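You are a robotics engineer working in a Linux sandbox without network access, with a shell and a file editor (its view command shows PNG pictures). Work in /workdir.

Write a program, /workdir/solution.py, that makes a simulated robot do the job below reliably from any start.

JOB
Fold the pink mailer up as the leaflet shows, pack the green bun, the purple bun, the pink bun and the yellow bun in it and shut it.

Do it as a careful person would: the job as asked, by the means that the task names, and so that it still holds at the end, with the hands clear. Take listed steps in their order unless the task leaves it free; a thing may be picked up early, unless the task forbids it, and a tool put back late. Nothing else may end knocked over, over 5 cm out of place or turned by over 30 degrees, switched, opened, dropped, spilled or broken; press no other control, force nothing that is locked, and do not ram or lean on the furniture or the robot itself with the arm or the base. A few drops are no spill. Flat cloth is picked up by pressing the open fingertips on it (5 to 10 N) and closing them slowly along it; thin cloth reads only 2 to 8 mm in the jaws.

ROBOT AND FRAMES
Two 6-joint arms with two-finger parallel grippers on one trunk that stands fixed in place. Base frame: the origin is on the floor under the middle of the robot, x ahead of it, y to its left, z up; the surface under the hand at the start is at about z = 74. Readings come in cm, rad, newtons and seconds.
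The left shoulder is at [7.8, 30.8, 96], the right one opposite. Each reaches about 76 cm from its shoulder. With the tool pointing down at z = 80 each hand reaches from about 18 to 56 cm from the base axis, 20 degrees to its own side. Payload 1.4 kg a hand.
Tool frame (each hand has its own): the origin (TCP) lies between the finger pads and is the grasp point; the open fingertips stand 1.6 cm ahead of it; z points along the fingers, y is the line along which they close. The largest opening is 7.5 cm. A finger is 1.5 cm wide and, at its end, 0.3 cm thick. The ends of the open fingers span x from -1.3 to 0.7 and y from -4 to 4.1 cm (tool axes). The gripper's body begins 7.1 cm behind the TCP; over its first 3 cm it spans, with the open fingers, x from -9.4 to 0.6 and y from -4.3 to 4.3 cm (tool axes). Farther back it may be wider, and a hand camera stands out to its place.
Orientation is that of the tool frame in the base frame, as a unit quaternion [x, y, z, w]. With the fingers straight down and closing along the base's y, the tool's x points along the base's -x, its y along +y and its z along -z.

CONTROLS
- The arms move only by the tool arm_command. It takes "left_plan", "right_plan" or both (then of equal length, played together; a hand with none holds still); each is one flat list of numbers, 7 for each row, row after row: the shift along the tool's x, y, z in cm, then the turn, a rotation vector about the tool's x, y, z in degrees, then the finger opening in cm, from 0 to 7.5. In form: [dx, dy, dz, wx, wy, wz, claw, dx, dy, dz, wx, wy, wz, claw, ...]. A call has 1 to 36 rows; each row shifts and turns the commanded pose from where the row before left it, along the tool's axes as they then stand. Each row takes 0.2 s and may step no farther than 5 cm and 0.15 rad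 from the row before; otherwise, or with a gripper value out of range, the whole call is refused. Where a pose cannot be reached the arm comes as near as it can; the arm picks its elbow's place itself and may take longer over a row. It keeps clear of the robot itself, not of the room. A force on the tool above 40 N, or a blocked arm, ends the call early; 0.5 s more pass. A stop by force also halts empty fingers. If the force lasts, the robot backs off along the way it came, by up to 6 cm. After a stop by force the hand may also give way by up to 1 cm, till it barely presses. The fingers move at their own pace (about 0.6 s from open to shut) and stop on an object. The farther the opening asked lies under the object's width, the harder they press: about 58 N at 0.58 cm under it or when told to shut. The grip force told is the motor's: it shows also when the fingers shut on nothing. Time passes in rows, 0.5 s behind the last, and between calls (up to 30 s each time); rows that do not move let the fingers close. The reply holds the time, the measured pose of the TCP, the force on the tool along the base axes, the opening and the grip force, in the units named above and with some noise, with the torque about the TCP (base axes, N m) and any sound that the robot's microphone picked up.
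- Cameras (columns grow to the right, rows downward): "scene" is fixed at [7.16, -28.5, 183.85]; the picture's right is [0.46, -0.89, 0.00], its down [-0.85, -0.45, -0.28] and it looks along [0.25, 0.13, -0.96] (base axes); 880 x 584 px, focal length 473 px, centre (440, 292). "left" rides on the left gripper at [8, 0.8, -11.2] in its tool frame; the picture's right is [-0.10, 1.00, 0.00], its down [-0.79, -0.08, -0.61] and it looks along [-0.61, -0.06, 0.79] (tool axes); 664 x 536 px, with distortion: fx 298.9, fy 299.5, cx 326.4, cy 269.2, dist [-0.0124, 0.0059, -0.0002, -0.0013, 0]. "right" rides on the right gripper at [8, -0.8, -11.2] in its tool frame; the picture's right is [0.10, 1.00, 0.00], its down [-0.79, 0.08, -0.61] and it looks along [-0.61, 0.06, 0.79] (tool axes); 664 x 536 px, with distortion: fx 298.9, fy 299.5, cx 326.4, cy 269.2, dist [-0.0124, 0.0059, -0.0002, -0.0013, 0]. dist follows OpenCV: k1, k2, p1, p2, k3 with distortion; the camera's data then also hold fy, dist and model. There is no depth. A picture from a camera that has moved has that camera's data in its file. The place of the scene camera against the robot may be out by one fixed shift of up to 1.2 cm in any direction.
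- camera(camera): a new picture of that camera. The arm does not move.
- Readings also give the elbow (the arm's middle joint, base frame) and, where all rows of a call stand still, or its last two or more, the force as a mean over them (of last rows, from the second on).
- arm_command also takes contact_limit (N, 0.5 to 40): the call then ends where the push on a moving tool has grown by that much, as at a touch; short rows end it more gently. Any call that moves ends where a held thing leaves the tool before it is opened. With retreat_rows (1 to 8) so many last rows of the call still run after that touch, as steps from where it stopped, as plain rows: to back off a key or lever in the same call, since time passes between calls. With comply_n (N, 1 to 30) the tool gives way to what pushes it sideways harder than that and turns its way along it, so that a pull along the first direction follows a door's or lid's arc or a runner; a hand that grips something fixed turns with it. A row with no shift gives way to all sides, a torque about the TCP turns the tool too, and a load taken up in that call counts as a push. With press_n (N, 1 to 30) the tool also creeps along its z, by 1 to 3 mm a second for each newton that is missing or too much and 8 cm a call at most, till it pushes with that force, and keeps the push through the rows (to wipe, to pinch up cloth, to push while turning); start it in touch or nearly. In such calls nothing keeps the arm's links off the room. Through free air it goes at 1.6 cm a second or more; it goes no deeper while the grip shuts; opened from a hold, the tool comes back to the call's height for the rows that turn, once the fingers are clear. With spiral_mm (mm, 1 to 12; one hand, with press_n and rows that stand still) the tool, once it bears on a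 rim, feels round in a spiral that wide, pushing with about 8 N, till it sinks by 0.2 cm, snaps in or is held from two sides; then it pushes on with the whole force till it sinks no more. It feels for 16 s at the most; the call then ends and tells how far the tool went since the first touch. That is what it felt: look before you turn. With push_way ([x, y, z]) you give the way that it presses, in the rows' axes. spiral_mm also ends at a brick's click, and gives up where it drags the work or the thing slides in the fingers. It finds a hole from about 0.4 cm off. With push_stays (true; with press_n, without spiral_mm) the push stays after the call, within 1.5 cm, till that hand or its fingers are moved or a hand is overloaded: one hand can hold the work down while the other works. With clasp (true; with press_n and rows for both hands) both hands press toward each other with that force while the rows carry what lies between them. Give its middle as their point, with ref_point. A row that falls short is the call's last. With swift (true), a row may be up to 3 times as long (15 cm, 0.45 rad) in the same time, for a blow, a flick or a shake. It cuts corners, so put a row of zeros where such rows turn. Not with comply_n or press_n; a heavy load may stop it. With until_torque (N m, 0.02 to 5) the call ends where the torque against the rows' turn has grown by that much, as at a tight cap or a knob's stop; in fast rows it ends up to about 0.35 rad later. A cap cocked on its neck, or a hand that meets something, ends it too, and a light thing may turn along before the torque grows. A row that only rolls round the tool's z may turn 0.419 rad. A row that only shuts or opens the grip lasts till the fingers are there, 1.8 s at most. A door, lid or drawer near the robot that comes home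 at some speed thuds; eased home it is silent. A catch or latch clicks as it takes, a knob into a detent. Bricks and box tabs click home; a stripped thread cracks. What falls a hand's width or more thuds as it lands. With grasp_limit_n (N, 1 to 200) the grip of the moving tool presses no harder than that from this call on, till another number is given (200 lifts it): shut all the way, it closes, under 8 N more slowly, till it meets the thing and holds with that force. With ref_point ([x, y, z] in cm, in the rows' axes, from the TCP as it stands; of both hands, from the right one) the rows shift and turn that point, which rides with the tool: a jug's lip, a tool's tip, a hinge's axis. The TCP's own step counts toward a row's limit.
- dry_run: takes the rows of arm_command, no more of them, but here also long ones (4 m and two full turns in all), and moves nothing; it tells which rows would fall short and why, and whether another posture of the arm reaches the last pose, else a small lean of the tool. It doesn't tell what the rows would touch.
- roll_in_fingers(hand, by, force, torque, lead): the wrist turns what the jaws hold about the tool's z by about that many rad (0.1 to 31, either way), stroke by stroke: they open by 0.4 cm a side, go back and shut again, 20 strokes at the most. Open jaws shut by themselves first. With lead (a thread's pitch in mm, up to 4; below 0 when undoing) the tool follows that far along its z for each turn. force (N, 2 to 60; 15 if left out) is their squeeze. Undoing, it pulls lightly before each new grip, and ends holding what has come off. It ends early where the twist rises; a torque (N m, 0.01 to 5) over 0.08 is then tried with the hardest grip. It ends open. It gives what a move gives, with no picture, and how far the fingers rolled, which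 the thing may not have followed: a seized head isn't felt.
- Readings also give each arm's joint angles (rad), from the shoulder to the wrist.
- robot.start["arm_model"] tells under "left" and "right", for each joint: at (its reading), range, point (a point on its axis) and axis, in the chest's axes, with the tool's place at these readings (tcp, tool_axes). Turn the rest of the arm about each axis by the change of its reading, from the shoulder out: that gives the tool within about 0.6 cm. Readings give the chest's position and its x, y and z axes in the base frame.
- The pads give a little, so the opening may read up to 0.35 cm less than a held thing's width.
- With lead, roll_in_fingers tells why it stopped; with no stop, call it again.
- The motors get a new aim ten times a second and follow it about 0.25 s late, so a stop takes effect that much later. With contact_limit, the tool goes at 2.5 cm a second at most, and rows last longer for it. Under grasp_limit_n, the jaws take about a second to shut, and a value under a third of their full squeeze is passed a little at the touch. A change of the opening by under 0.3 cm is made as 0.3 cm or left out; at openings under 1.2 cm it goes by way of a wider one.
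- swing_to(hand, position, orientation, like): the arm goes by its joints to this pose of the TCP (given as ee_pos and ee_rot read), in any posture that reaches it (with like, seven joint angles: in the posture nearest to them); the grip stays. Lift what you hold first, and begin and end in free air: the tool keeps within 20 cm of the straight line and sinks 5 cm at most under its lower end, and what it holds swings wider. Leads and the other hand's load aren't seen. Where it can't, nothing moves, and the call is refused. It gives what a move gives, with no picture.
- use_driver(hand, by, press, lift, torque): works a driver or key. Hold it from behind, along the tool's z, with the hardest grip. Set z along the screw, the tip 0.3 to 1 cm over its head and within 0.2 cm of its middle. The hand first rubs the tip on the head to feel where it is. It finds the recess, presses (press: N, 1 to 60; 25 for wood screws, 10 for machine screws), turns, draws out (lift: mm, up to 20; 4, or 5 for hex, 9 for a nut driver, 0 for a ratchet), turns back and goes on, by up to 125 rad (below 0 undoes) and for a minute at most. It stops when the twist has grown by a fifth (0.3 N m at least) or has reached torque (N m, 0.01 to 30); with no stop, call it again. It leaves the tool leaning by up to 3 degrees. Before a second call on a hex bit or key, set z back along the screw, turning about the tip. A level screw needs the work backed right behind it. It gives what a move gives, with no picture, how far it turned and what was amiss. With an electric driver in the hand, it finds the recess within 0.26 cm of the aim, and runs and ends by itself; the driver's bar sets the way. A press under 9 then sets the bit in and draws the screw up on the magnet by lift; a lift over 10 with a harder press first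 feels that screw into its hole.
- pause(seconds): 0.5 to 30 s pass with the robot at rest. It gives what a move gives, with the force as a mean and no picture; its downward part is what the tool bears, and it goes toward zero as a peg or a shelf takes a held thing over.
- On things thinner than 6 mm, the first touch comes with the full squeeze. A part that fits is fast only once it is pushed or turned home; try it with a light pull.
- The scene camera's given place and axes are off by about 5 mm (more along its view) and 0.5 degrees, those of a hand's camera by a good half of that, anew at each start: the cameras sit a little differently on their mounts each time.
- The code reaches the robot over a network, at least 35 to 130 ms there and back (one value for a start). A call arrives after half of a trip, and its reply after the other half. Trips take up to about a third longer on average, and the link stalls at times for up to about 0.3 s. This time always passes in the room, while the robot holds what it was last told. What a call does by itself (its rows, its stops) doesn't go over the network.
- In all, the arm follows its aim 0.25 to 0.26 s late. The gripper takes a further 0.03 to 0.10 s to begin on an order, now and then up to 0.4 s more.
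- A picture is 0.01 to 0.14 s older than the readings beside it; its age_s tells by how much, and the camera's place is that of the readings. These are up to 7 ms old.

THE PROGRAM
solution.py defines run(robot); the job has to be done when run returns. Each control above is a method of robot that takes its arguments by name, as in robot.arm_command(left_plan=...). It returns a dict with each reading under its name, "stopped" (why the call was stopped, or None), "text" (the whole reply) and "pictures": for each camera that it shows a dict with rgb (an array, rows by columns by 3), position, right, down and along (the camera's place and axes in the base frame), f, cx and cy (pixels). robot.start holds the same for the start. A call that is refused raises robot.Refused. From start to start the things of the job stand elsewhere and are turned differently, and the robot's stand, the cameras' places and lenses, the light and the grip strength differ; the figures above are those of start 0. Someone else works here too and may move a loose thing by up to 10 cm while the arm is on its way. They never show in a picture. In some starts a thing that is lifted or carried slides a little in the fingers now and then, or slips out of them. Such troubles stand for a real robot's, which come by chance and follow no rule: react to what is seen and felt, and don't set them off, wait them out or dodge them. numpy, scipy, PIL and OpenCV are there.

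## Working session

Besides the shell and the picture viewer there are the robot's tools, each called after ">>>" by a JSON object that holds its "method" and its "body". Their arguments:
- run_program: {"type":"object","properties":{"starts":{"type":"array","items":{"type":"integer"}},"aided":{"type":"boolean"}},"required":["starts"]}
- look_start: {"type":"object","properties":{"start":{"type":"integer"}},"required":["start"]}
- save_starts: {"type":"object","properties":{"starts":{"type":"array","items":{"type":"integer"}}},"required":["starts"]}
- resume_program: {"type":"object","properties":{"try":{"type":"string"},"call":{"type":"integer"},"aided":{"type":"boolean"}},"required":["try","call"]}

Start 0 reads:
t: 0.0
left_ee_pos: [28.7, 42.52, 95.03]
left_ee_rot: [-0.003, 1.0, 0.004, -0.002]
left_ft_force: [-0.2, 0.3, 1.0]
left_wrist_torque: [0.02, -0.01, 0.0]
left_width: 7.5
left_grasp_force: 0.1
left_joint angles: [-0.429, 0.108, 0.0, 1.829, 1.204, 1.58, -0.424]
left_elbow: [10.41, 32.02, 122.2]
right_ee_pos: [34.1, -19.97, 95.22]
right_ee_rot: [-0.002, 1.0, 0.003, 0.002]
right_ft_force: [-0.1, 0.6, -0.6]
right_wrist_torque: [0.01, -0.02, 0.0]
right_width: 7.5
right_grasp_force: 0.0
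right_joint angles: [0.298, 0.26, 0.0, 1.641, 1.236, 1.566, 0.295]
right_elbow: [14.4, -27.4, 121.48]
chest position: [0.01, -0.02, 95.99]
chest axes: [[1.0, 0.0, 0.0], [0.0, 1.0, 0.0], [0.0, 0.0, 1.0]]
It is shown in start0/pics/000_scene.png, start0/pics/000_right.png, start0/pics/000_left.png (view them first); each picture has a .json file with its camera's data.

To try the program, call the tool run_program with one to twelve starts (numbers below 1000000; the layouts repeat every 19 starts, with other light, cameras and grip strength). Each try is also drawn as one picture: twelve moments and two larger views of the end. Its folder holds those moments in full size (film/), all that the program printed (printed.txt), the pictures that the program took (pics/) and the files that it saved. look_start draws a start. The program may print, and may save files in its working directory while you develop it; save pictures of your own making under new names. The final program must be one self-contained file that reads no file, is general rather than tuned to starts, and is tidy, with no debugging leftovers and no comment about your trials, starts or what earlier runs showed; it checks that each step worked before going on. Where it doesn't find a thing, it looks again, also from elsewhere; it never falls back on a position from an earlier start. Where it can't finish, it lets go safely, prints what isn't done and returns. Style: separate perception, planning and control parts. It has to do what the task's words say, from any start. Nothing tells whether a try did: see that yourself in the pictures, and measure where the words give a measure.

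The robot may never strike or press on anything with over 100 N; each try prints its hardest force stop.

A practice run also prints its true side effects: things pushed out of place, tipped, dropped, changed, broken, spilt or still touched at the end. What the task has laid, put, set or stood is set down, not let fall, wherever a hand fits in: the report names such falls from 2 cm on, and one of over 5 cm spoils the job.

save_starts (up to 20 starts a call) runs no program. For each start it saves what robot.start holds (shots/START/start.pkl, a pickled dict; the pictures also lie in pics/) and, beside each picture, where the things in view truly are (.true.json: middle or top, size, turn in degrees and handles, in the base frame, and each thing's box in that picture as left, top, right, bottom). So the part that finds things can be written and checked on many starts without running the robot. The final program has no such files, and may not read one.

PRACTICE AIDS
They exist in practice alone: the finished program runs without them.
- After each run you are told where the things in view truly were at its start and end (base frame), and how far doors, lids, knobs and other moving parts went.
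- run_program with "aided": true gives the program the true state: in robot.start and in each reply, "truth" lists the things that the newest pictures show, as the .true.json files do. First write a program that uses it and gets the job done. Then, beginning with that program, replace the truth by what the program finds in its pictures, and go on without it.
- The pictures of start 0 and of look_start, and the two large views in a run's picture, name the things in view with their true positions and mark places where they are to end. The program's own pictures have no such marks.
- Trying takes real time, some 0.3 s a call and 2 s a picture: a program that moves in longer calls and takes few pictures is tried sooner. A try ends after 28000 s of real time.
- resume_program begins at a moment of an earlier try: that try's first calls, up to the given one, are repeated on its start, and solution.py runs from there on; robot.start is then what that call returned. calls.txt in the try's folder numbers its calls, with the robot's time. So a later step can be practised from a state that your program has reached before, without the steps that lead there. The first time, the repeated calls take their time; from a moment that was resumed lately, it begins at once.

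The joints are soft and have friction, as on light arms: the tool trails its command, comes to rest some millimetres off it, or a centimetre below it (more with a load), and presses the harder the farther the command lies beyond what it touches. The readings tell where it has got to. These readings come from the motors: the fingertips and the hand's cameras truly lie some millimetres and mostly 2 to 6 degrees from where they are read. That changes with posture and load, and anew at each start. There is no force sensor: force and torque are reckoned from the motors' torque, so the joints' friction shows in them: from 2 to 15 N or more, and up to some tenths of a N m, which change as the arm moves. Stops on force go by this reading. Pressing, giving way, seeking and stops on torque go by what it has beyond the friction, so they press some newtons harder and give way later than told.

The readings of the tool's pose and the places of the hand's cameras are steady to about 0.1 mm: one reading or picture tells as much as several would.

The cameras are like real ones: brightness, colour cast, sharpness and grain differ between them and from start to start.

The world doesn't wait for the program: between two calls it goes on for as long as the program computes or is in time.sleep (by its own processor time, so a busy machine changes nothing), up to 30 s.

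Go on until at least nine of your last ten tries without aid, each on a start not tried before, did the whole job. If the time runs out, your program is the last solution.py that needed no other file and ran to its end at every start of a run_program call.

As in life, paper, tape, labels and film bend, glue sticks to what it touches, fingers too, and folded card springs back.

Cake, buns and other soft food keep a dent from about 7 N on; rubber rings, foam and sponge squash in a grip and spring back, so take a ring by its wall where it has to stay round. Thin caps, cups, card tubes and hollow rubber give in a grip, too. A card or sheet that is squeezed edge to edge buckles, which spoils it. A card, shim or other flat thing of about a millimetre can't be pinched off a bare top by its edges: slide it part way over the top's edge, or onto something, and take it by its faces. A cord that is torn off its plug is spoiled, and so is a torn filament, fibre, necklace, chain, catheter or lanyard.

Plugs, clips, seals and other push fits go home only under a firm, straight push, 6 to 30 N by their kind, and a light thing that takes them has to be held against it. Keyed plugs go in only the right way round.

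```bash
cd /workdir; ls -laR . | head -50; for f in start0/pics/*.json; do echo $f; cat $f; echo; done; nproc; free -g; python3 -c "import numpy, scipy, cv2, PIL; print(numpy.__version__, scipy.__version__, cv2.__version__, PIL.__version__)"; python3 --version; pip list 2>/dev/null
```

```text
.:
total 16
drwxr-xr-x  4 agent agent 4096 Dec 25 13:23 .
drwxr-xr-x 22 root  root  4096 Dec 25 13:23 ..
drwxr-xr-x  2 agent agent 4096 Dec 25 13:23 pics
drwxr-xr-x  3 agent agent 4096 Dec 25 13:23 start0

./pics:
total 8
drwxr-xr-x 2 agent agent 4096 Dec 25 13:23 .
drwxr-xr-x 4 agent agent 4096 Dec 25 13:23 ..

./start0:
total 12
drwxr-xr-x 3 agent agent 4096 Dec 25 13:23 .
drwxr-xr-x 4 agent agent 4096 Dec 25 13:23 ..
drwxr-xr-x 2 agent agent 4096 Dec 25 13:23 pics

./start0/pics:
total 1628
drwxr-xr-x 2 agent agent   4096 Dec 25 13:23 .
drwxr-xr-x 3 agent agent   4096 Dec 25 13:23 ..
-rw-r--r-- 1 agent agent    276 Jan  1  1970 000_left.json
-rw-r--r-- 1 agent agent 437521 Jan  1  1970 000_left.png
-rw-r--r-- 1 agent agent    276 Jan  1  1970 000_right.json
-rw-r--r-- 1 agent agent 525179 Jan  1  1970 000_right.png
-rw-r--r-- 1 agent agent    193 Jan  1  1970 000_scene.json
-rw-r--r-- 1 agent agent 679373 Jan  1  1970 000_scene.png
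start0/pics/000_left.json
{"position": [20.67, 43.2, 106.24], "right": [0.0908, 0.9959, 0.0078], "down": [0.7895, -0.0767, 0.6089], "along": [0.6069, -0.0491, -0.7932], "f": 298.9, "cx": 326.4, "cy": 269.2, "fy": 299.5, "dist": [-0.0124, 0.0059, -0.0002, -0.0013, 0], "model": "radial", "age_s": 0.095}
start0/pics/000_right.json
{"position": [26.05, -20.79, 106.28], "right": [-0.1021, 0.9948, 0.0067], "down": [0.7844, 0.0763, 0.6156], "along": [0.6119, 0.0681, -0.788], "f": 298.9, "cx": 326.4, "cy": 269.2, "fy": 299.5, "dist": [-0.0124, 0.0059, -0.0002, -0.0013, 0], "model": "radial", "age_s": 0.106}
start0/pics/000_scene.json
{"position": [7.16, -28.5, 183.85], "right": [0.4645, -0.8855, 0.0], "down": [-0.8491, -0.4454, -0.2841], "along": [0.2516, 0.132, -0.9588], "f": 473.1, "cx": 440.0, "cy": 292.0, "age_s": 0.12}
2
               total        used        free      shared  buff/cache   available
Mem:               3           0           3           0           0           3
Swap:              0           0           0
2.3.5 1.16.1 4.12.0 12.3.0
Python 3.13.15
```

View /workdir/start0/pics/000_scene.png

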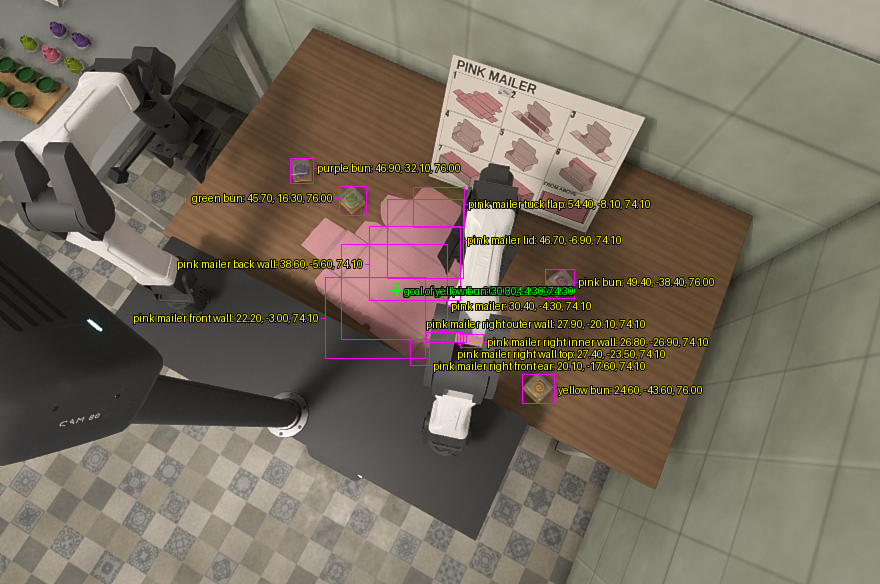

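View /workdir/start0/pics/000_right.png

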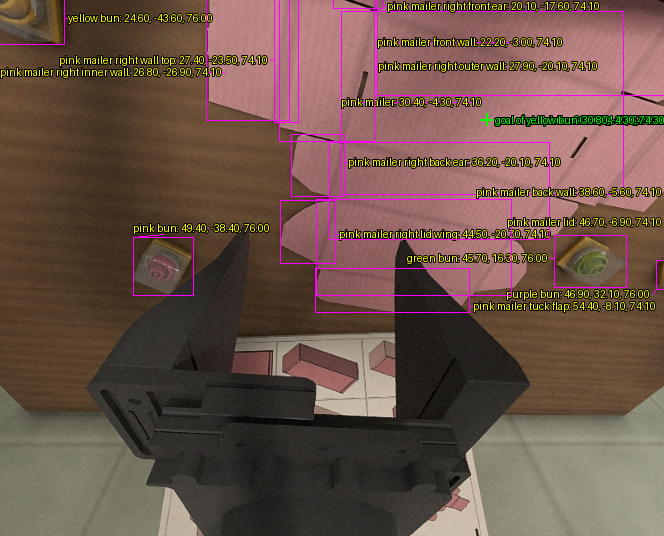

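View /workdir/start0/pics/000_left.png

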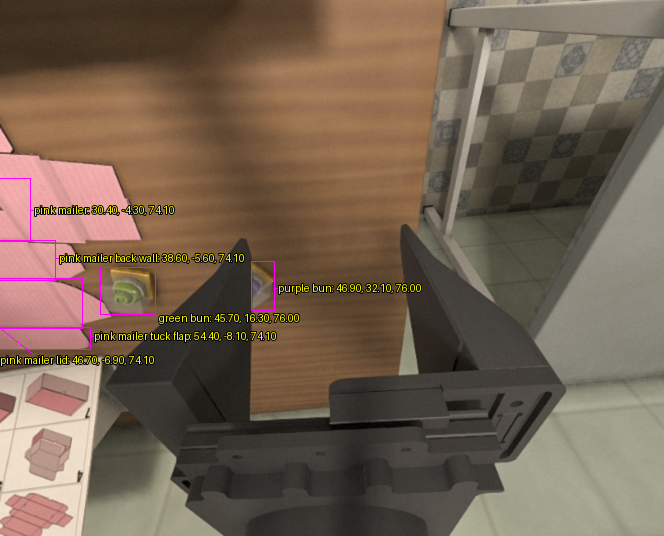

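>>> {"method": "save_starts", "body": {"starts": [0,1,2,3,4,5,6,7,8,9,10,11,12,13,14,15,16,17,18]}}

```text
shots/0: start.pkl, pics/000_scene.true.json, pics/000_right.true.json, pics/000_left.true.json
shots/1: start.pkl, pics/000_scene.true.json, pics/000_right.true.json, pics/000_left.true.json
shots/2: start.pkl, pics/000_scene.true.json, pics/000_right.true.json, pics/000_left.true.json
shots/3: start.pkl, pics/000_scene.true.json, pics/000_right.true.json, pics/000_left.true.json
shots/4: start.pkl, pics/000_scene.true.json, pics/000_right.true.json, pics/000_left.true.json
shots/5: start.pkl, pics/000_scene.true.json, pics/000_right.true.json, pics/000_left.true.json
shots/6: start.pkl, pics/000_scene.true.json, pics/000_right.true.json, pics/000_left.true.json
shots/7: start.pkl, pics/000_scene.true.json, pics/000_right.true.json, pics/000_left.true.json
shots/8: start.pkl, pics/000_scene.true.json, pics/000_right.true.json, pics/000_left.true.json
shots/9: start.pkl, pics/000_scene.true.json, pics/000_right.true.json, pics/000_left.true.json
shots/10: start.pkl, pics/000_scene.true.json, pics/000_right.true.json, pics/000_left.true.json
shots/11: start.pkl, pics/000_scene.true.json, pics/000_right.true.json, pics/000_left.true.json
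shots/12: start.pkl, pics/000_scene.true.json, pics/000_right.true.json, pics/000_left.true.json
shots/13: start.pkl, pics/000_scene.true.json, pics/000_right.true.json, pics/000_left.true.json
shots/14: start.pkl, pics/000_scene.true.json, pics/000_right.true.json, pics/000_left.true.json
shots/15: start.pkl, pics/000_scene.true.json, pics/000_right.true.json, pics/000_left.true.json
shots/16: start.pkl, pics/000_scene.true.json, pics/000_right.true.json, pics/000_left.true.json
shots/17: start.pkl, pics/000_scene.true.json, pics/000_right.true.json, pics/000_left.true.json
shots/18: start.pkl, pics/000_scene.true.json, pics/000_right.true.json, pics/000_left.true.json
```

```bash
cd /workdir; ls -R shots/0; python3 - <<'E'
import pickle, json
s=pickle.load(open('shots/0/start.pkl','rb'))
for k,v in s.items():
    if k=='pictures':
        for c,p in v.items(): print(c,{a:(b if a!='rgb' else b.shape) for a,b in p.items()})
    else: print(k,':',v)
E
cat shots/0/pics/000_scene.true.json
```

```text
shots/0:
pics
start.pkl

shots/0/pics:
000_left.json
000_left.png
000_left.true.json
000_right.json
000_right.png
000_right.true.json
000_scene.json
000_scene.png
000_scene.true.json
stopped : None
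text : t: 0.0
left_ee_pos: [28.7, 42.52, 95.03]
left_ee_rot: [-0.003, 1.0, 0.004, -0.002]
left_ft_force: [-0.2, 0.3, 1.0]
left_wrist_torque: [0.02, -0.01, 0.0]
left_width: 7.5
left_grasp_force: 0.1
left_joint angles: [-0.429, 0.108, 0.0, 1.829, 1.204, 1.58, -0.424]
left_elbow: [10.41, 32.02, 122.2]
right_ee_pos: [34.1, -19.97, 95.22]
right_ee_rot: [-0.002, 1.0, 0.003, 0.002]
right_ft_force: [-0.1, 0.6, -0.6]
right_wrist_torque: [0.01, -0.02, 0.0]
right_width: 7.5
right_grasp_force: 0.0
right_joint angles: [0.298, 0.26, 0.0, 1.641, 1.236, 1.566, 0.295]
right_elbow: [14.4, -27.4, 121.48]
chest position: [0.01, -0.02, 95.99]
chest axes: [[1.0, 0.0, 0.0], [0.0, 1.0, 0.0], [0.0, 0.0, 1.0]]
t : 0.0
left_ee_pos : [28.7, 42.52, 95.03]
left_ee_rot : [-0.003, 1.0, 0.004, -0.002]
left_ft_force : [-0.2, 0.3, 1.0]
left_wrist_torque : [0.02, -0.01, 0.0]
left_width : 7.5
left_grasp_force : 0.1
left_joint angles : [-0.429, 0.108, 0.0, 1.829, 1.204, 1.58, -0.424]
left_elbow : [10.41, 32.02, 122.2]
right_ee_pos : [34.1, -19.97, 95.22]
right_ee_rot : [-0.002, 1.0, 0.003, 0.002]
right_ft_force : [-0.1, 0.6, -0.6]
right_wrist_torque : [0.01, -0.02, 0.0]
right_width : 7.5
right_grasp_force : 0.0
right_joint angles : [0.298, 0.26, 0.0, 1.641, 1.236, 1.566, 0.295]
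right_elbow : [14.4, -27.4, 121.48]
chest position : [0.01, -0.02, 95.99]
chest axes : [[1.0, 0.0, 0.0], [0.0, 1.0, 0.0], [0.0, 0.0, 1.0]]
scene {'position': array([  7.16, -28.5 , 183.85]), 'right': array([ 0.4645, -0.8855,  0.    ]), 'down': array([-0.8491, -0.4454, -0.2841]), 'along': array([ 0.2516,  0.132 , -0.9588]), 'f': 473.1, 'cx': 440.0, 'cy': 292.0, 'age_s': 0.12, 'rgb': (584, 880, 3)}
right {'position': array([ 26.05, -20.79, 106.28]), 'right': array([-0.1021,  0.9948,  0.0067]), 'down': array([0.7844, 0.0763, 0.6156]), 'along': array([ 0.6119,  0.0681, -0.788 ]), 'f': 298.9, 'cx': 326.4, 'cy': 269.2, 'fy': 299.5, 'dist': array([-0.0124,  0.0059, -0.0002, -0.0013,  0.    ]), 'model': 'radial', 'age_s': 0.106, 'rgb': (536, 664, 3)}
left {'position': array([ 20.67,  43.2 , 106.24]), 'right': array([0.0908, 0.9959, 0.0078]), 'down': array([ 0.7895, -0.0767,  0.6089]), 'along': array([ 0.6069, -0.0491, -0.7932]), 'f': 298.9, 'cx': 326.4, 'cy': 269.2, 'fy': 299.5, 'dist': array([-0.0124,  0.0059, -0.0002, -0.0013,  0.    ]), 'model': 'radial', 'age_s': 0.095, 'rgb': (536, 664, 3)}
arm_model : {'left': {'at': [-0.42935, 0.10821, 0.0, 1.82998, 1.20358, 1.57882, -0.42359], 'range': [[-2.58309, 3.01942], [-1.53589, 2.05949], [0.0, 0.0], [0.03491, 3.05433], [-1.53589, 1.53589], [0.03491, 3.10669], [-2.05949, 2.05949]], 'point': [[6.0, 30.0, -4.09], [7.82, 30.83, 0.0], [7.82, 30.83, 0.0], [10.41, 32.02, 26.25], [33.16, 42.43, 23.04], [36.75, 44.08, 15.64], [33.15, 42.46, 12.11]], 'axis': [[0.0, 0.0, -1.0], [-0.4163, 0.9092, 0.0], [0.0, 0.0, 0.0], [-0.4163, 0.9092, 0.0], [-0.4163, 0.9092, 0.0], [0.9092, 0.4163, -0.0003], [0.0035, -0.0071, 1.0]], 'slides': [False, False, False, False, False, False, False], 'tcp': [28.7, 42.53, -0.97], 'tool_axes': [[-1.0, -0.0059, 0.0035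], [-0.0059, 1.0, 0.0071], [-0.0035, 0.0071, -1.0]]}, 'right': {'at': [0.29775, 0.25988, 0.0, 1.64148, 1.23534, 1.56626, 0.29409], 'range': [[-2.58309, 3.01942], [-1.53589, 2.05949], [0.0, 0.0], [0.03491, 3.05433], [-1.53589, 1.53589], [0.03491, 3.10669], [-2.05949, 2.05949]], 'point': [[6.0, -30.0, -4.09], [7.91, -29.41, 0.0], [7.91, -29.41, 0.0], [14.4, -27.42, 25.51], [38.41, -20.05, 23.24], [42.22, -18.88, 15.86], [38.46, -20.02, 12.31]], 'axis': [[0.0, 0.0, 1.0], [-0.2935, 0.956, 0.0], [0.0, 0.0, 0.0], [-0.2935, 0.956, 0.0], [-0.2935, 0.956, 0.0], [-0.956, -0.2934, -0.005], [0.0034, 0.0058, -1.0]], 'slides': [False, False, False, False, False, False, False], 'tcp': [34.1, -19.96, -0.8], 'tool_axes': [[-1.0, -0.0037, -0.0035], [-0.0037, 1.0, 0.0058], [0.0034, 0.0058, -1.0]]}}
{"time_s": 0.0, "things": [{"name": "pink mailer", "centre": [30.4, -4.3, 74.1], "size": [25.6, 10.3, 0.3], "yaw": -99.0, "tilt": 0, "foot_top_z": [74.0, 74.3], "box": [341, 244, 447, 339]}, {"name": "green bun", "centre": [45.7, 16.3, 76.0], "size": [4.8, 4.8, 4.0], "yaw": -110.0, "tilt": 0, "foot_top_z": [74.0, 78.0], "box": [339, 186, 366, 215]}, {"name": "pink mailer inside", "top": [30.8, -4.3, 74.3], "size": [21.2, 7.6], "yaw": -99.0}, {"name": "purple bun", "centre": [46.9, 32.1, 76.0], "size": [4.8, 4.8, 4.0], "yaw": -146.0, "tilt": 0, "foot_top_z": [74.0, 78.0], "box": [290, 158, 313, 183]}, {"name": "pink bun", "centre": [49.4, -38.4, 76.0], "size": [4.8, 4.8, 4.0], "yaw": -120.0, "tilt": 0, "foot_top_z": [74.0, 78.0], "box": [545, 269, 574, 298]}, {"name": "yellow bun", "centre": [24.6, -43.6, 76.0], "size": [4.8, 4.8, 4.0], "yaw": -108.0, "tilt": 0, "foot_top_z": [74.0, 78.0], "box": [522, 374, 554, 403]}, {"name": "pink mailer right back ear", "centre": [36.2, -20.1, 74.1], "handles":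 [[35.5, -21.7, 74.1]], "moves": "turns", "axis": [-0.99, 0.16, 0.0], "pivot": [36.7, -17.9, 74.1], "now": 0.0, "shut_open": [90.0, 0.0]}, {"name": "pink mailer right outer wall", "centre": [27.9, -20.1, 74.1], "moves": "turns", "axis": [-0.99, 0.16, 0.0], "pivot": [28.4, -17.0, 74.1], "now": -0.0, "shut_open": [90.0, 0.0], "box": [426, 332, 463, 342]}, {"name": "pink mailer right wall top", "centre": [27.4, -23.5, 74.1], "moves": "turns", "axis": [-0.99, 0.16, 0.0], "pivot": [27.4, -23.2, 74.1], "now": -0.0, "shut_open": [90.0, 0.0], "box": [457, 333, 466, 342]}, {"name": "pink mailer right inner wall", "centre": [26.8, -26.9, 74.1], "handles": [[26.5, -29.2, 74.1]], "moves": "turns", "axis": [-0.99, 0.16, 0.0], "pivot": [27.3, -23.8, 74.1], "now": -0.0, "shut_open": [90.0, 0.0], "box": [460, 334, 483, 347]}, {"name": "pink mailer right lid wing", "centre": [44.5, -20.7, 74.1], "handles": [[45.1, -23.1, 74.1]], "moves": "turns", "axis": [-0.99, 0.16, 0.0], "pivot": [44.7, -18.4, 74.1], "now": 0.0, "shut_open": [90.0, 0.0]}, {"name": "pink mailer right front ear", "centre": [20.1, -17.6, 74.1], "handles": [[20.2, -19.3, 74.1]], "moves": "turns", "axis": [-0.99, 0.16, 0.0], "pivot": [20.2, -15.3, 74.1], "now": -0.0, "shut_open": [90.0, 0.0], "box": [410, 339, 429, 365]}, {"name": "pink mailer back wall", "centre": [38.6, -5.6, 74.1], "moves": "turns", "axis": [-0.16, -0.99, 0.0], "pivot": [35.5, -5.1, 74.1], "now": -0.0, "shut_open": [90.0, 0.0], "box": [369, 226, 460, 300]}, {"name": "pink mailer lid", "centre": [46.7, -6.9, 74.1], "moves": "turns", "axis": [-0.16, -0.99, 0.0], "pivot": [41.7, -6.1, 74.1], "now": -0.0, "shut_open": [90.0, 0.0], "box": [387, 199, 463, 278]}, {"name": "pink mailer front wall", "centre": [22.2, -3.0, 74.1], "moves": "turns", "axis": [0.16,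 0.99, 0.0], "pivot": [25.3, -3.5, 74.1], "now": 0.0, "shut_open": [90.0, 0.0], "box": [325, 277, 425, 358]}, {"name": "pink mailer tuck flap", "centre": [54.4, -8.1, 74.1], "handles": [[56.3, -8.4, 74.1]], "moves": "turns", "axis": [-0.16, -0.99, 0.0], "pivot": [51.6, -7.6, 74.1], "now": -0.0, "shut_open": [90.0, 0.0], "box": [413, 187, 464, 227]}]}
```

```bash
cd /workdir; python3 - <<'E'
import pickle, json
for i in range(19):
    th={}
    for c in ['scene','left','right']:
        for t in json.load(open(f'shots/{i}/pics/000_{c}.true.json'))['things']:
            th[t['name']]=t
    s=pickle.load(open(f'shots/{i}/start.pkl','rb'))
    print(i, s['left_ee_pos'], s['right_ee_pos'], s['chest position'], s['pictures']['scene']['position'], s['pictures']['scene']['f'])
    for n,t in th.items():
        if 'size' in t: print('    ',n,t.get('centre',t.get('top')),t['size'],t['yaw'])
E
python3 - <<'E'
from PIL import Image
ims=[Image.open(f'/workdir/shots/{i}/pics/000_scene.png') for i in range(19)]
for k in range(0,19,4):
    W=Image.new('RGB',(1760,1168))
    for j,im in enumerate(ims[k:k+4]): W.paste(im,((j%2)*880,(j//2)*584))
    W.save(f'/workdir/pics/scenes_{k}.png')
E
```

```text
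0 [28.7, 42.52, 95.03] [34.1, -19.97, 95.22] [0.01, -0.02, 95.99] [  7.16 -28.5  183.85] 473.1
     pink mailer [30.4, -4.3, 74.1] [25.6, 10.3, 0.3] -99.0
     green bun [45.7, 16.3, 76.0] [4.8, 4.8, 4.0] -110.0
     pink mailer inside [30.8, -4.3, 74.3] [21.2, 7.6] -99.0
     purple bun [46.9, 32.1, 76.0] [4.8, 4.8, 4.0] -146.0
     pink bun [49.4, -38.4, 76.0] [4.8, 4.8, 4.0] -120.0
     yellow bun [24.6, -43.6, 76.0] [4.8, 4.8, 4.0] -108.0
1 [32.02, 9.75, 97.39] [33.92, -20.17, 97.48] [-0.0, -0.0, 96.01] [ 30.92 -75.57 157.01] 778.6
     pink mailer [39.0, -9.2, 74.1] [25.6, 10.3, 0.3] -79.0
     green bun [59.5, 18.1, 76.0] [4.8, 4.8, 4.0] -3.0
     pink mailer inside [39.4, -9.1, 74.3] [21.2, 7.6] -79.0
     purple bun [33.5, 32.0, 76.0] [4.8, 4.8, 4.0] -121.0
     pink bun [67.9, -42.5, 76.0] [4.8, 4.8, 4.0] -83.0
     yellow bun [27.8, -41.0, 76.0] [4.8, 4.8, 4.0] -16.0
2 [30.43, 38.48, 94.95] [29.09, -26.67, 101.4] [0.0, -0.01, 96.0] [-14.61 -23.24 212.3 ] 802.3
     pink mailer [31.2, -12.6, 74.1] [25.6, 10.3, 0.3] -102.0
     green bun [57.6, 16.4, 76.0] [4.8, 4.8, 4.0] 72.0
     pink mailer inside [31.6, -12.7, 74.3] [21.2, 7.6] -102.0
     purple bun [42.4, 16.6, 76.0] [4.8, 4.8, 4.0] -47.0
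     pink bun [39.6, -37.9, 76.0] [4.8, 4.8, 4.0] 109.0
     yellow bun [44.9, -57.9, 76.0] [4.8, 4.8, 4.0] -37.0
3 [26.79, 5.27, 95.2] [33.08, -21.46, 95.21] [0.01, -0.01, 96.0] [  8.49  64.36 187.68] 802.3
     pink mailer [30.4, -7.5, 74.1] [25.6, 10.3, 0.3] -120.0
     green bun [53.0, 19.7, 76.0] [4.8, 4.8, 4.0] 129.0
     pink mailer inside [30.8, -7.7, 74.3] [21.2, 7.6] -120.0
     purple bun [36.4, 23.3, 76.0] [4.8, 4.8, 4.0] 64.0
     pink bun [49.5, -45.1, 76.0] [4.8, 4.8, 4.0] -136.0
     yellow bun [31.4, -48.1, 76.0] [4.8, 4.8, 4.0] 164.0
4 [25.33, 10.14, 101.44] [30.67, -13.26, 97.8] [-0.01, 0.01, 96.0] [ 16.09  74.37 139.54] 743.1
     pink mailer [24.9, 6.2, 74.1] [25.6, 10.3, 0.3] -104.0
     green bun [32.5, 38.5, 76.0] [4.8, 4.8, 4.0] 86.0
     pink mailer inside [25.3, 6.2, 74.3] [21.2, 7.6] -104.0
     purple bun [45.0, 27.2, 76.0] [4.8, 4.8, 4.0] -23.0
     pink bun [28.5, -24.5, 76.0] [4.8, 4.8, 4.0] -25.0
     yellow bun [25.2, -42.7, 76.0] [4.8, 4.8, 4.0] -44.0
5 [27.35, 1.05, 95.2] [28.16, -27.7, 95.15] [0.01, -0.02, 96.0] [ 28.24  62.53 136.77] 802.3
     pink mailer [39.1, -12.3, 74.1] [25.6, 10.3, 0.3] -76.0
     green bun [47.1, 12.8, 76.0] [4.8, 4.8, 4.0] -119.0
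     pink mailer inside [39.5, -12.2, 74.3] [21.2, 7.6] -76.0
     purple bun [62.0, 20.3, 76.0] [4.8, 4.8, 4.0] -139.0
     pink bun [34.3, -45.2, 76.0] [4.8, 4.8, 4.0] 13.0
     yellow bun [45.3, -49.1, 76.0] [4.8, 4.8, 4.0] 125.0
6 [36.54, 20.2, 95.19] [32.22, -8.74, 95.22] [0.01, -0.0, 95.99] [ 19.02  -3.01 178.35] 485.8
     pink mailer [31.1, 8.2, 74.1] [25.6, 10.3, 0.3] -118.0
     green bun [52.2, 29.6, 76.0] [4.8, 4.8, 4.0] 124.0
     pink mailer inside [31.4, 8.1, 74.3] [21.2, 7.6] -118.0
     purple bun [24.8, 33.1, 76.0] [4.8, 4.8, 4.0] 43.0
     pink bun [47.0, -26.7, 76.0] [4.8, 4.8, 4.0] -28.0
     yellow bun [27.0, -25.8, 76.0] [4.8, 4.8, 4.0] -78.0
7 [28.7, 42.85, 95.21] [28.85, -16.77, 101.88] [-0.02, -0.01, 96.0] [ 18.45  56.21 158.32] 658.4
     pink mailer [38.2, -9.4, 74.1] [25.6, 10.3, 0.3] -112.0
     green bun [55.5, 29.6, 76.0] [4.8, 4.8, 4.0] 94.0
     pink mailer inside [38.6, -9.6, 74.3] [21.2, 7.6] -112.0
     purple bun [60.1, 17.3, 76.0] [4.8, 4.8, 4.0] -8.0
     pink bun [66.5, -33.9, 76.0] [4.8, 4.8, 4.0] 95.0
     yellow bun [53.2, -44.2, 76.0] [4.8, 4.8, 4.0] 170.0
8 [27.38, -1.05, 95.19] [27.55, -28.29, 101.92] [-0.01, -0.0, 95.99] [-34.91 139.99 225.35] 802.3
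     pink mailer [36.2, -21.6, 74.1] [25.6, 10.3, 0.3] -92.0
     green bun [54.6, 14.8, 76.0] [4.8, 4.8, 4.0] -12.0
     pink mailer inside [36.6, -21.6, 74.3] [21.2, 7.6] -92.0
     purple bun [33.5, 20.3, 76.0] [4.8, 4.8, 4.0] -31.0
     pink bun [41.9, -54.0, 76.0] [4.8, 4.8, 4.0] -140.0
     yellow bun [65.5, -38.8, 76.0] [4.8, 4.8, 4.0] 55.0
9 [25.92, 8.6, 101.81] [31.36, -54.35, 95.28] [-0.01, -0.0, 95.99] [ 11.44  58.24 148.32] 582.2
     pink mailer [34.2, 0.5, 74.1] [25.6, 10.3, 0.3] -108.0
     green bun [32.3, 31.4, 76.0] [4.8, 4.8, 4.0] 59.0
     pink mailer inside [34.6, 0.4, 74.3] [21.2, 7.6] -108.0
     purple bun [57.6, 23.8, 76.0] [4.8, 4.8, 4.0] -121.0
     pink bun [48.1, -28.5, 76.0] [4.8, 4.8, 4.0] -37.0
     yellow bun [38.8, -46.1, 76.0] [4.8, 4.8, 4.0] -74.0
10 [31.14, 12.03, 99.38] [31.98, -9.66, 97.76] [-0.0, -0.0, 96.0] [ 26.87  58.95 158.7 ] 582.1
     pink mailer [41.0, 1.7, 74.1] [25.6, 10.3, 0.3] -106.0
     green bun [75.7, 27.8, 76.0] [4.8, 4.8, 4.0] 62.0
     pink mailer inside [41.4, 1.6, 74.3] [21.2, 7.6] -106.0
     purple bun [49.6, 37.4, 76.0] [4.8, 4.8, 4.0] -148.0
     pink bun [64.3, -37.5, 76.0] [4.8, 4.8, 4.0] -14.0
     yellow bun [57.8, -24.8, 76.0] [4.8, 4.8, 4.0] -115.0
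11 [27.48, 0.33, 95.19] [29.46, -26.31, 98.02] [-0.02, 0.0, 95.99] [ 10.91 -25.4  172.15] 501.6
     pink mailer [27.1, -10.7, 74.1] [25.6, 10.3, 0.3] -86.0
     green bun [19.3, 20.1, 76.0] [4.8, 4.8, 4.0] -177.0
     pink mailer inside [27.5, -10.7, 74.3] [21.2, 7.6] -86.0
     purple bun [35.0, 17.9, 76.0] [4.8, 4.8, 4.0] 63.0
     pink bun [57.2, -36.8, 76.0] [4.8, 4.8, 4.0] -2.0
     yellow bun [33.1, -42.9, 76.0] [4.8, 4.8, 4.0] 50.0
12 [26.47, 6.68, 101.27] [38.19, -28.35, 95.18] [-0.0, 0.0, 96.01] [-37.   137.36 230.57] 802.3
     pink mailer [29.2, -5.6, 74.1] [25.6, 10.3, 0.3] -63.0
     green bun [28.9, 19.3, 76.0] [4.8, 4.8, 4.0] -106.0
     pink mailer inside [29.5, -5.4, 74.3] [21.2, 7.6] -63.0
     purple bun [32.0, 26.8, 76.0] [4.8, 4.8, 4.0] 81.0
     pink bun [50.2, -29.8, 76.0] [4.8, 4.8, 4.0] -56.0
     yellow bun [33.3, -42.1, 76.0] [4.8, 4.8, 4.0] 104.0
13 [30.67, 13.08, 98.83] [32.24, -9.29, 95.19] [0.01, -0.01, 96.0] [ 22.13 -65.   141.95] 787.0
     pink mailer [31.5, 1.4, 74.1] [25.6, 10.3, 0.3] -74.0
     green bun [34.7, 26.3, 76.0] [4.8, 4.8, 4.0] -165.0
     pink mailer inside [31.9, 1.5, 74.3] [21.2, 7.6] -74.0
     purple bun [43.8, 34.7, 76.0] [4.8, 4.8, 4.0] -28.0
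     pink bun [61.8, -26.4, 76.0] [4.8, 4.8, 4.0] -8.0
     yellow bun [49.9, -32.2, 76.0] [4.8, 4.8, 4.0] -12.0
14 [29.14, 41.53, 98.45] [36.94, -30.05, 95.2] [-0.02, -0.02, 96.01] [ 14.99  22.24 175.18] 802.3
     pink mailer [38.9, -10.8, 74.1] [25.6, 10.3, 0.3] -105.0
     green bun [54.7, 17.6, 76.0] [4.8, 4.8, 4.0] -72.0
     pink mailer inside [39.2, -10.9, 74.3] [21.2, 7.6] -105.0
     purple bun [66.8, 16.0, 76.0] [4.8, 4.8, 4.0] 28.0
     pink bun [56.4, -37.9, 76.0] [4.8, 4.8, 4.0] -170.0
     yellow bun [45.4, -38.2, 76.0] [4.8, 4.8, 4.0] -177.0
15 [26.64, 5.78, 99.76] [31.79, -23.39, 101.59] [0.0, -0.0, 96.0] [ 21.7   66.41 145.41] 577.7
     pink mailer [28.3, -6.1, 74.1] [25.6, 10.3, 0.3] -77.0
     green bun [27.4, 32.7, 76.0] [4.8, 4.8, 4.0] -146.0
     pink mailer inside [28.7, -6.0, 74.3] [21.2, 7.6] -77.0
     purple bun [50.2, 18.0, 76.0] [4.8, 4.8, 4.0] 141.0
     pink bun [18.9, -44.8, 76.0] [4.8, 4.8, 4.0] -56.0
     yellow bun [52.3, -30.0, 76.0] [4.8, 4.8, 4.0] -165.0
16 [28.89, 16.73, 99.65] [26.83, -5.23, 95.2] [0.0, 0.0, 95.99] [ 26.83  77.46 137.15] 683.2
     pink mailer [36.0, 8.3, 74.1] [25.6, 10.3, 0.3] -73.0
     green bun [36.2, 39.8, 76.0] [4.8, 4.8, 4.0] 33.0
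     pink mailer inside [36.4, 8.5, 74.3] [21.2, 7.6] -73.0
     purple bun [52.9, 37.8, 76.0] [4.8, 4.8, 4.0] -112.0
     pink bun [51.1, -30.8, 76.0] [4.8, 4.8, 4.0] 21.0
     yellow bun [29.3, -25.6, 76.0] [4.8, 4.8, 4.0] -26.0
17 [30.12, 25.69, 101.17] [27.22, -2.21, 95.23] [0.01, 0.02, 96.0] [-22.69 100.71 208.13] 802.3
     pink mailer [38.4, 9.4, 74.1] [25.6, 10.3, 0.3] -114.0
     green bun [25.8, 40.0, 76.0] [4.8, 4.8, 4.0] 109.0
     pink mailer inside [38.8, 9.2, 74.3] [21.2, 7.6] -114.0
     purple bun [39.7, 38.6, 76.0] [4.8, 4.8, 4.0] 129.0
     pink bun [23.9, -22.9, 76.0] [4.8, 4.8, 4.0] 172.0
     yellow bun [40.3, -30.4, 76.0] [4.8, 4.8, 4.0] -14.0
18 [33.47, 20.91, 95.17] [35.5, -48.33, 95.18] [-0.01, 0.0, 96.0] [-52.24 103.88 194.26] 802.3
     pink mailer [36.3, 8.7, 74.1] [25.6, 10.3, 0.3] -82.0
     green bun [41.4, 47.6, 76.0] [4.8, 4.8, 4.0] 105.0
     pink mailer inside [36.7, 8.7, 74.3] [21.2, 7.6] -82.0
     purple bun [51.0, 37.4, 76.0] [4.8, 4.8, 4.0] -26.0
     pink bun [55.3, -26.5, 76.0] [4.8, 4.8, 4.0] -106.0
     yellow bun [43.5, -42.3, 76.0] [4.8, 4.8, 4.0] -21.0
```

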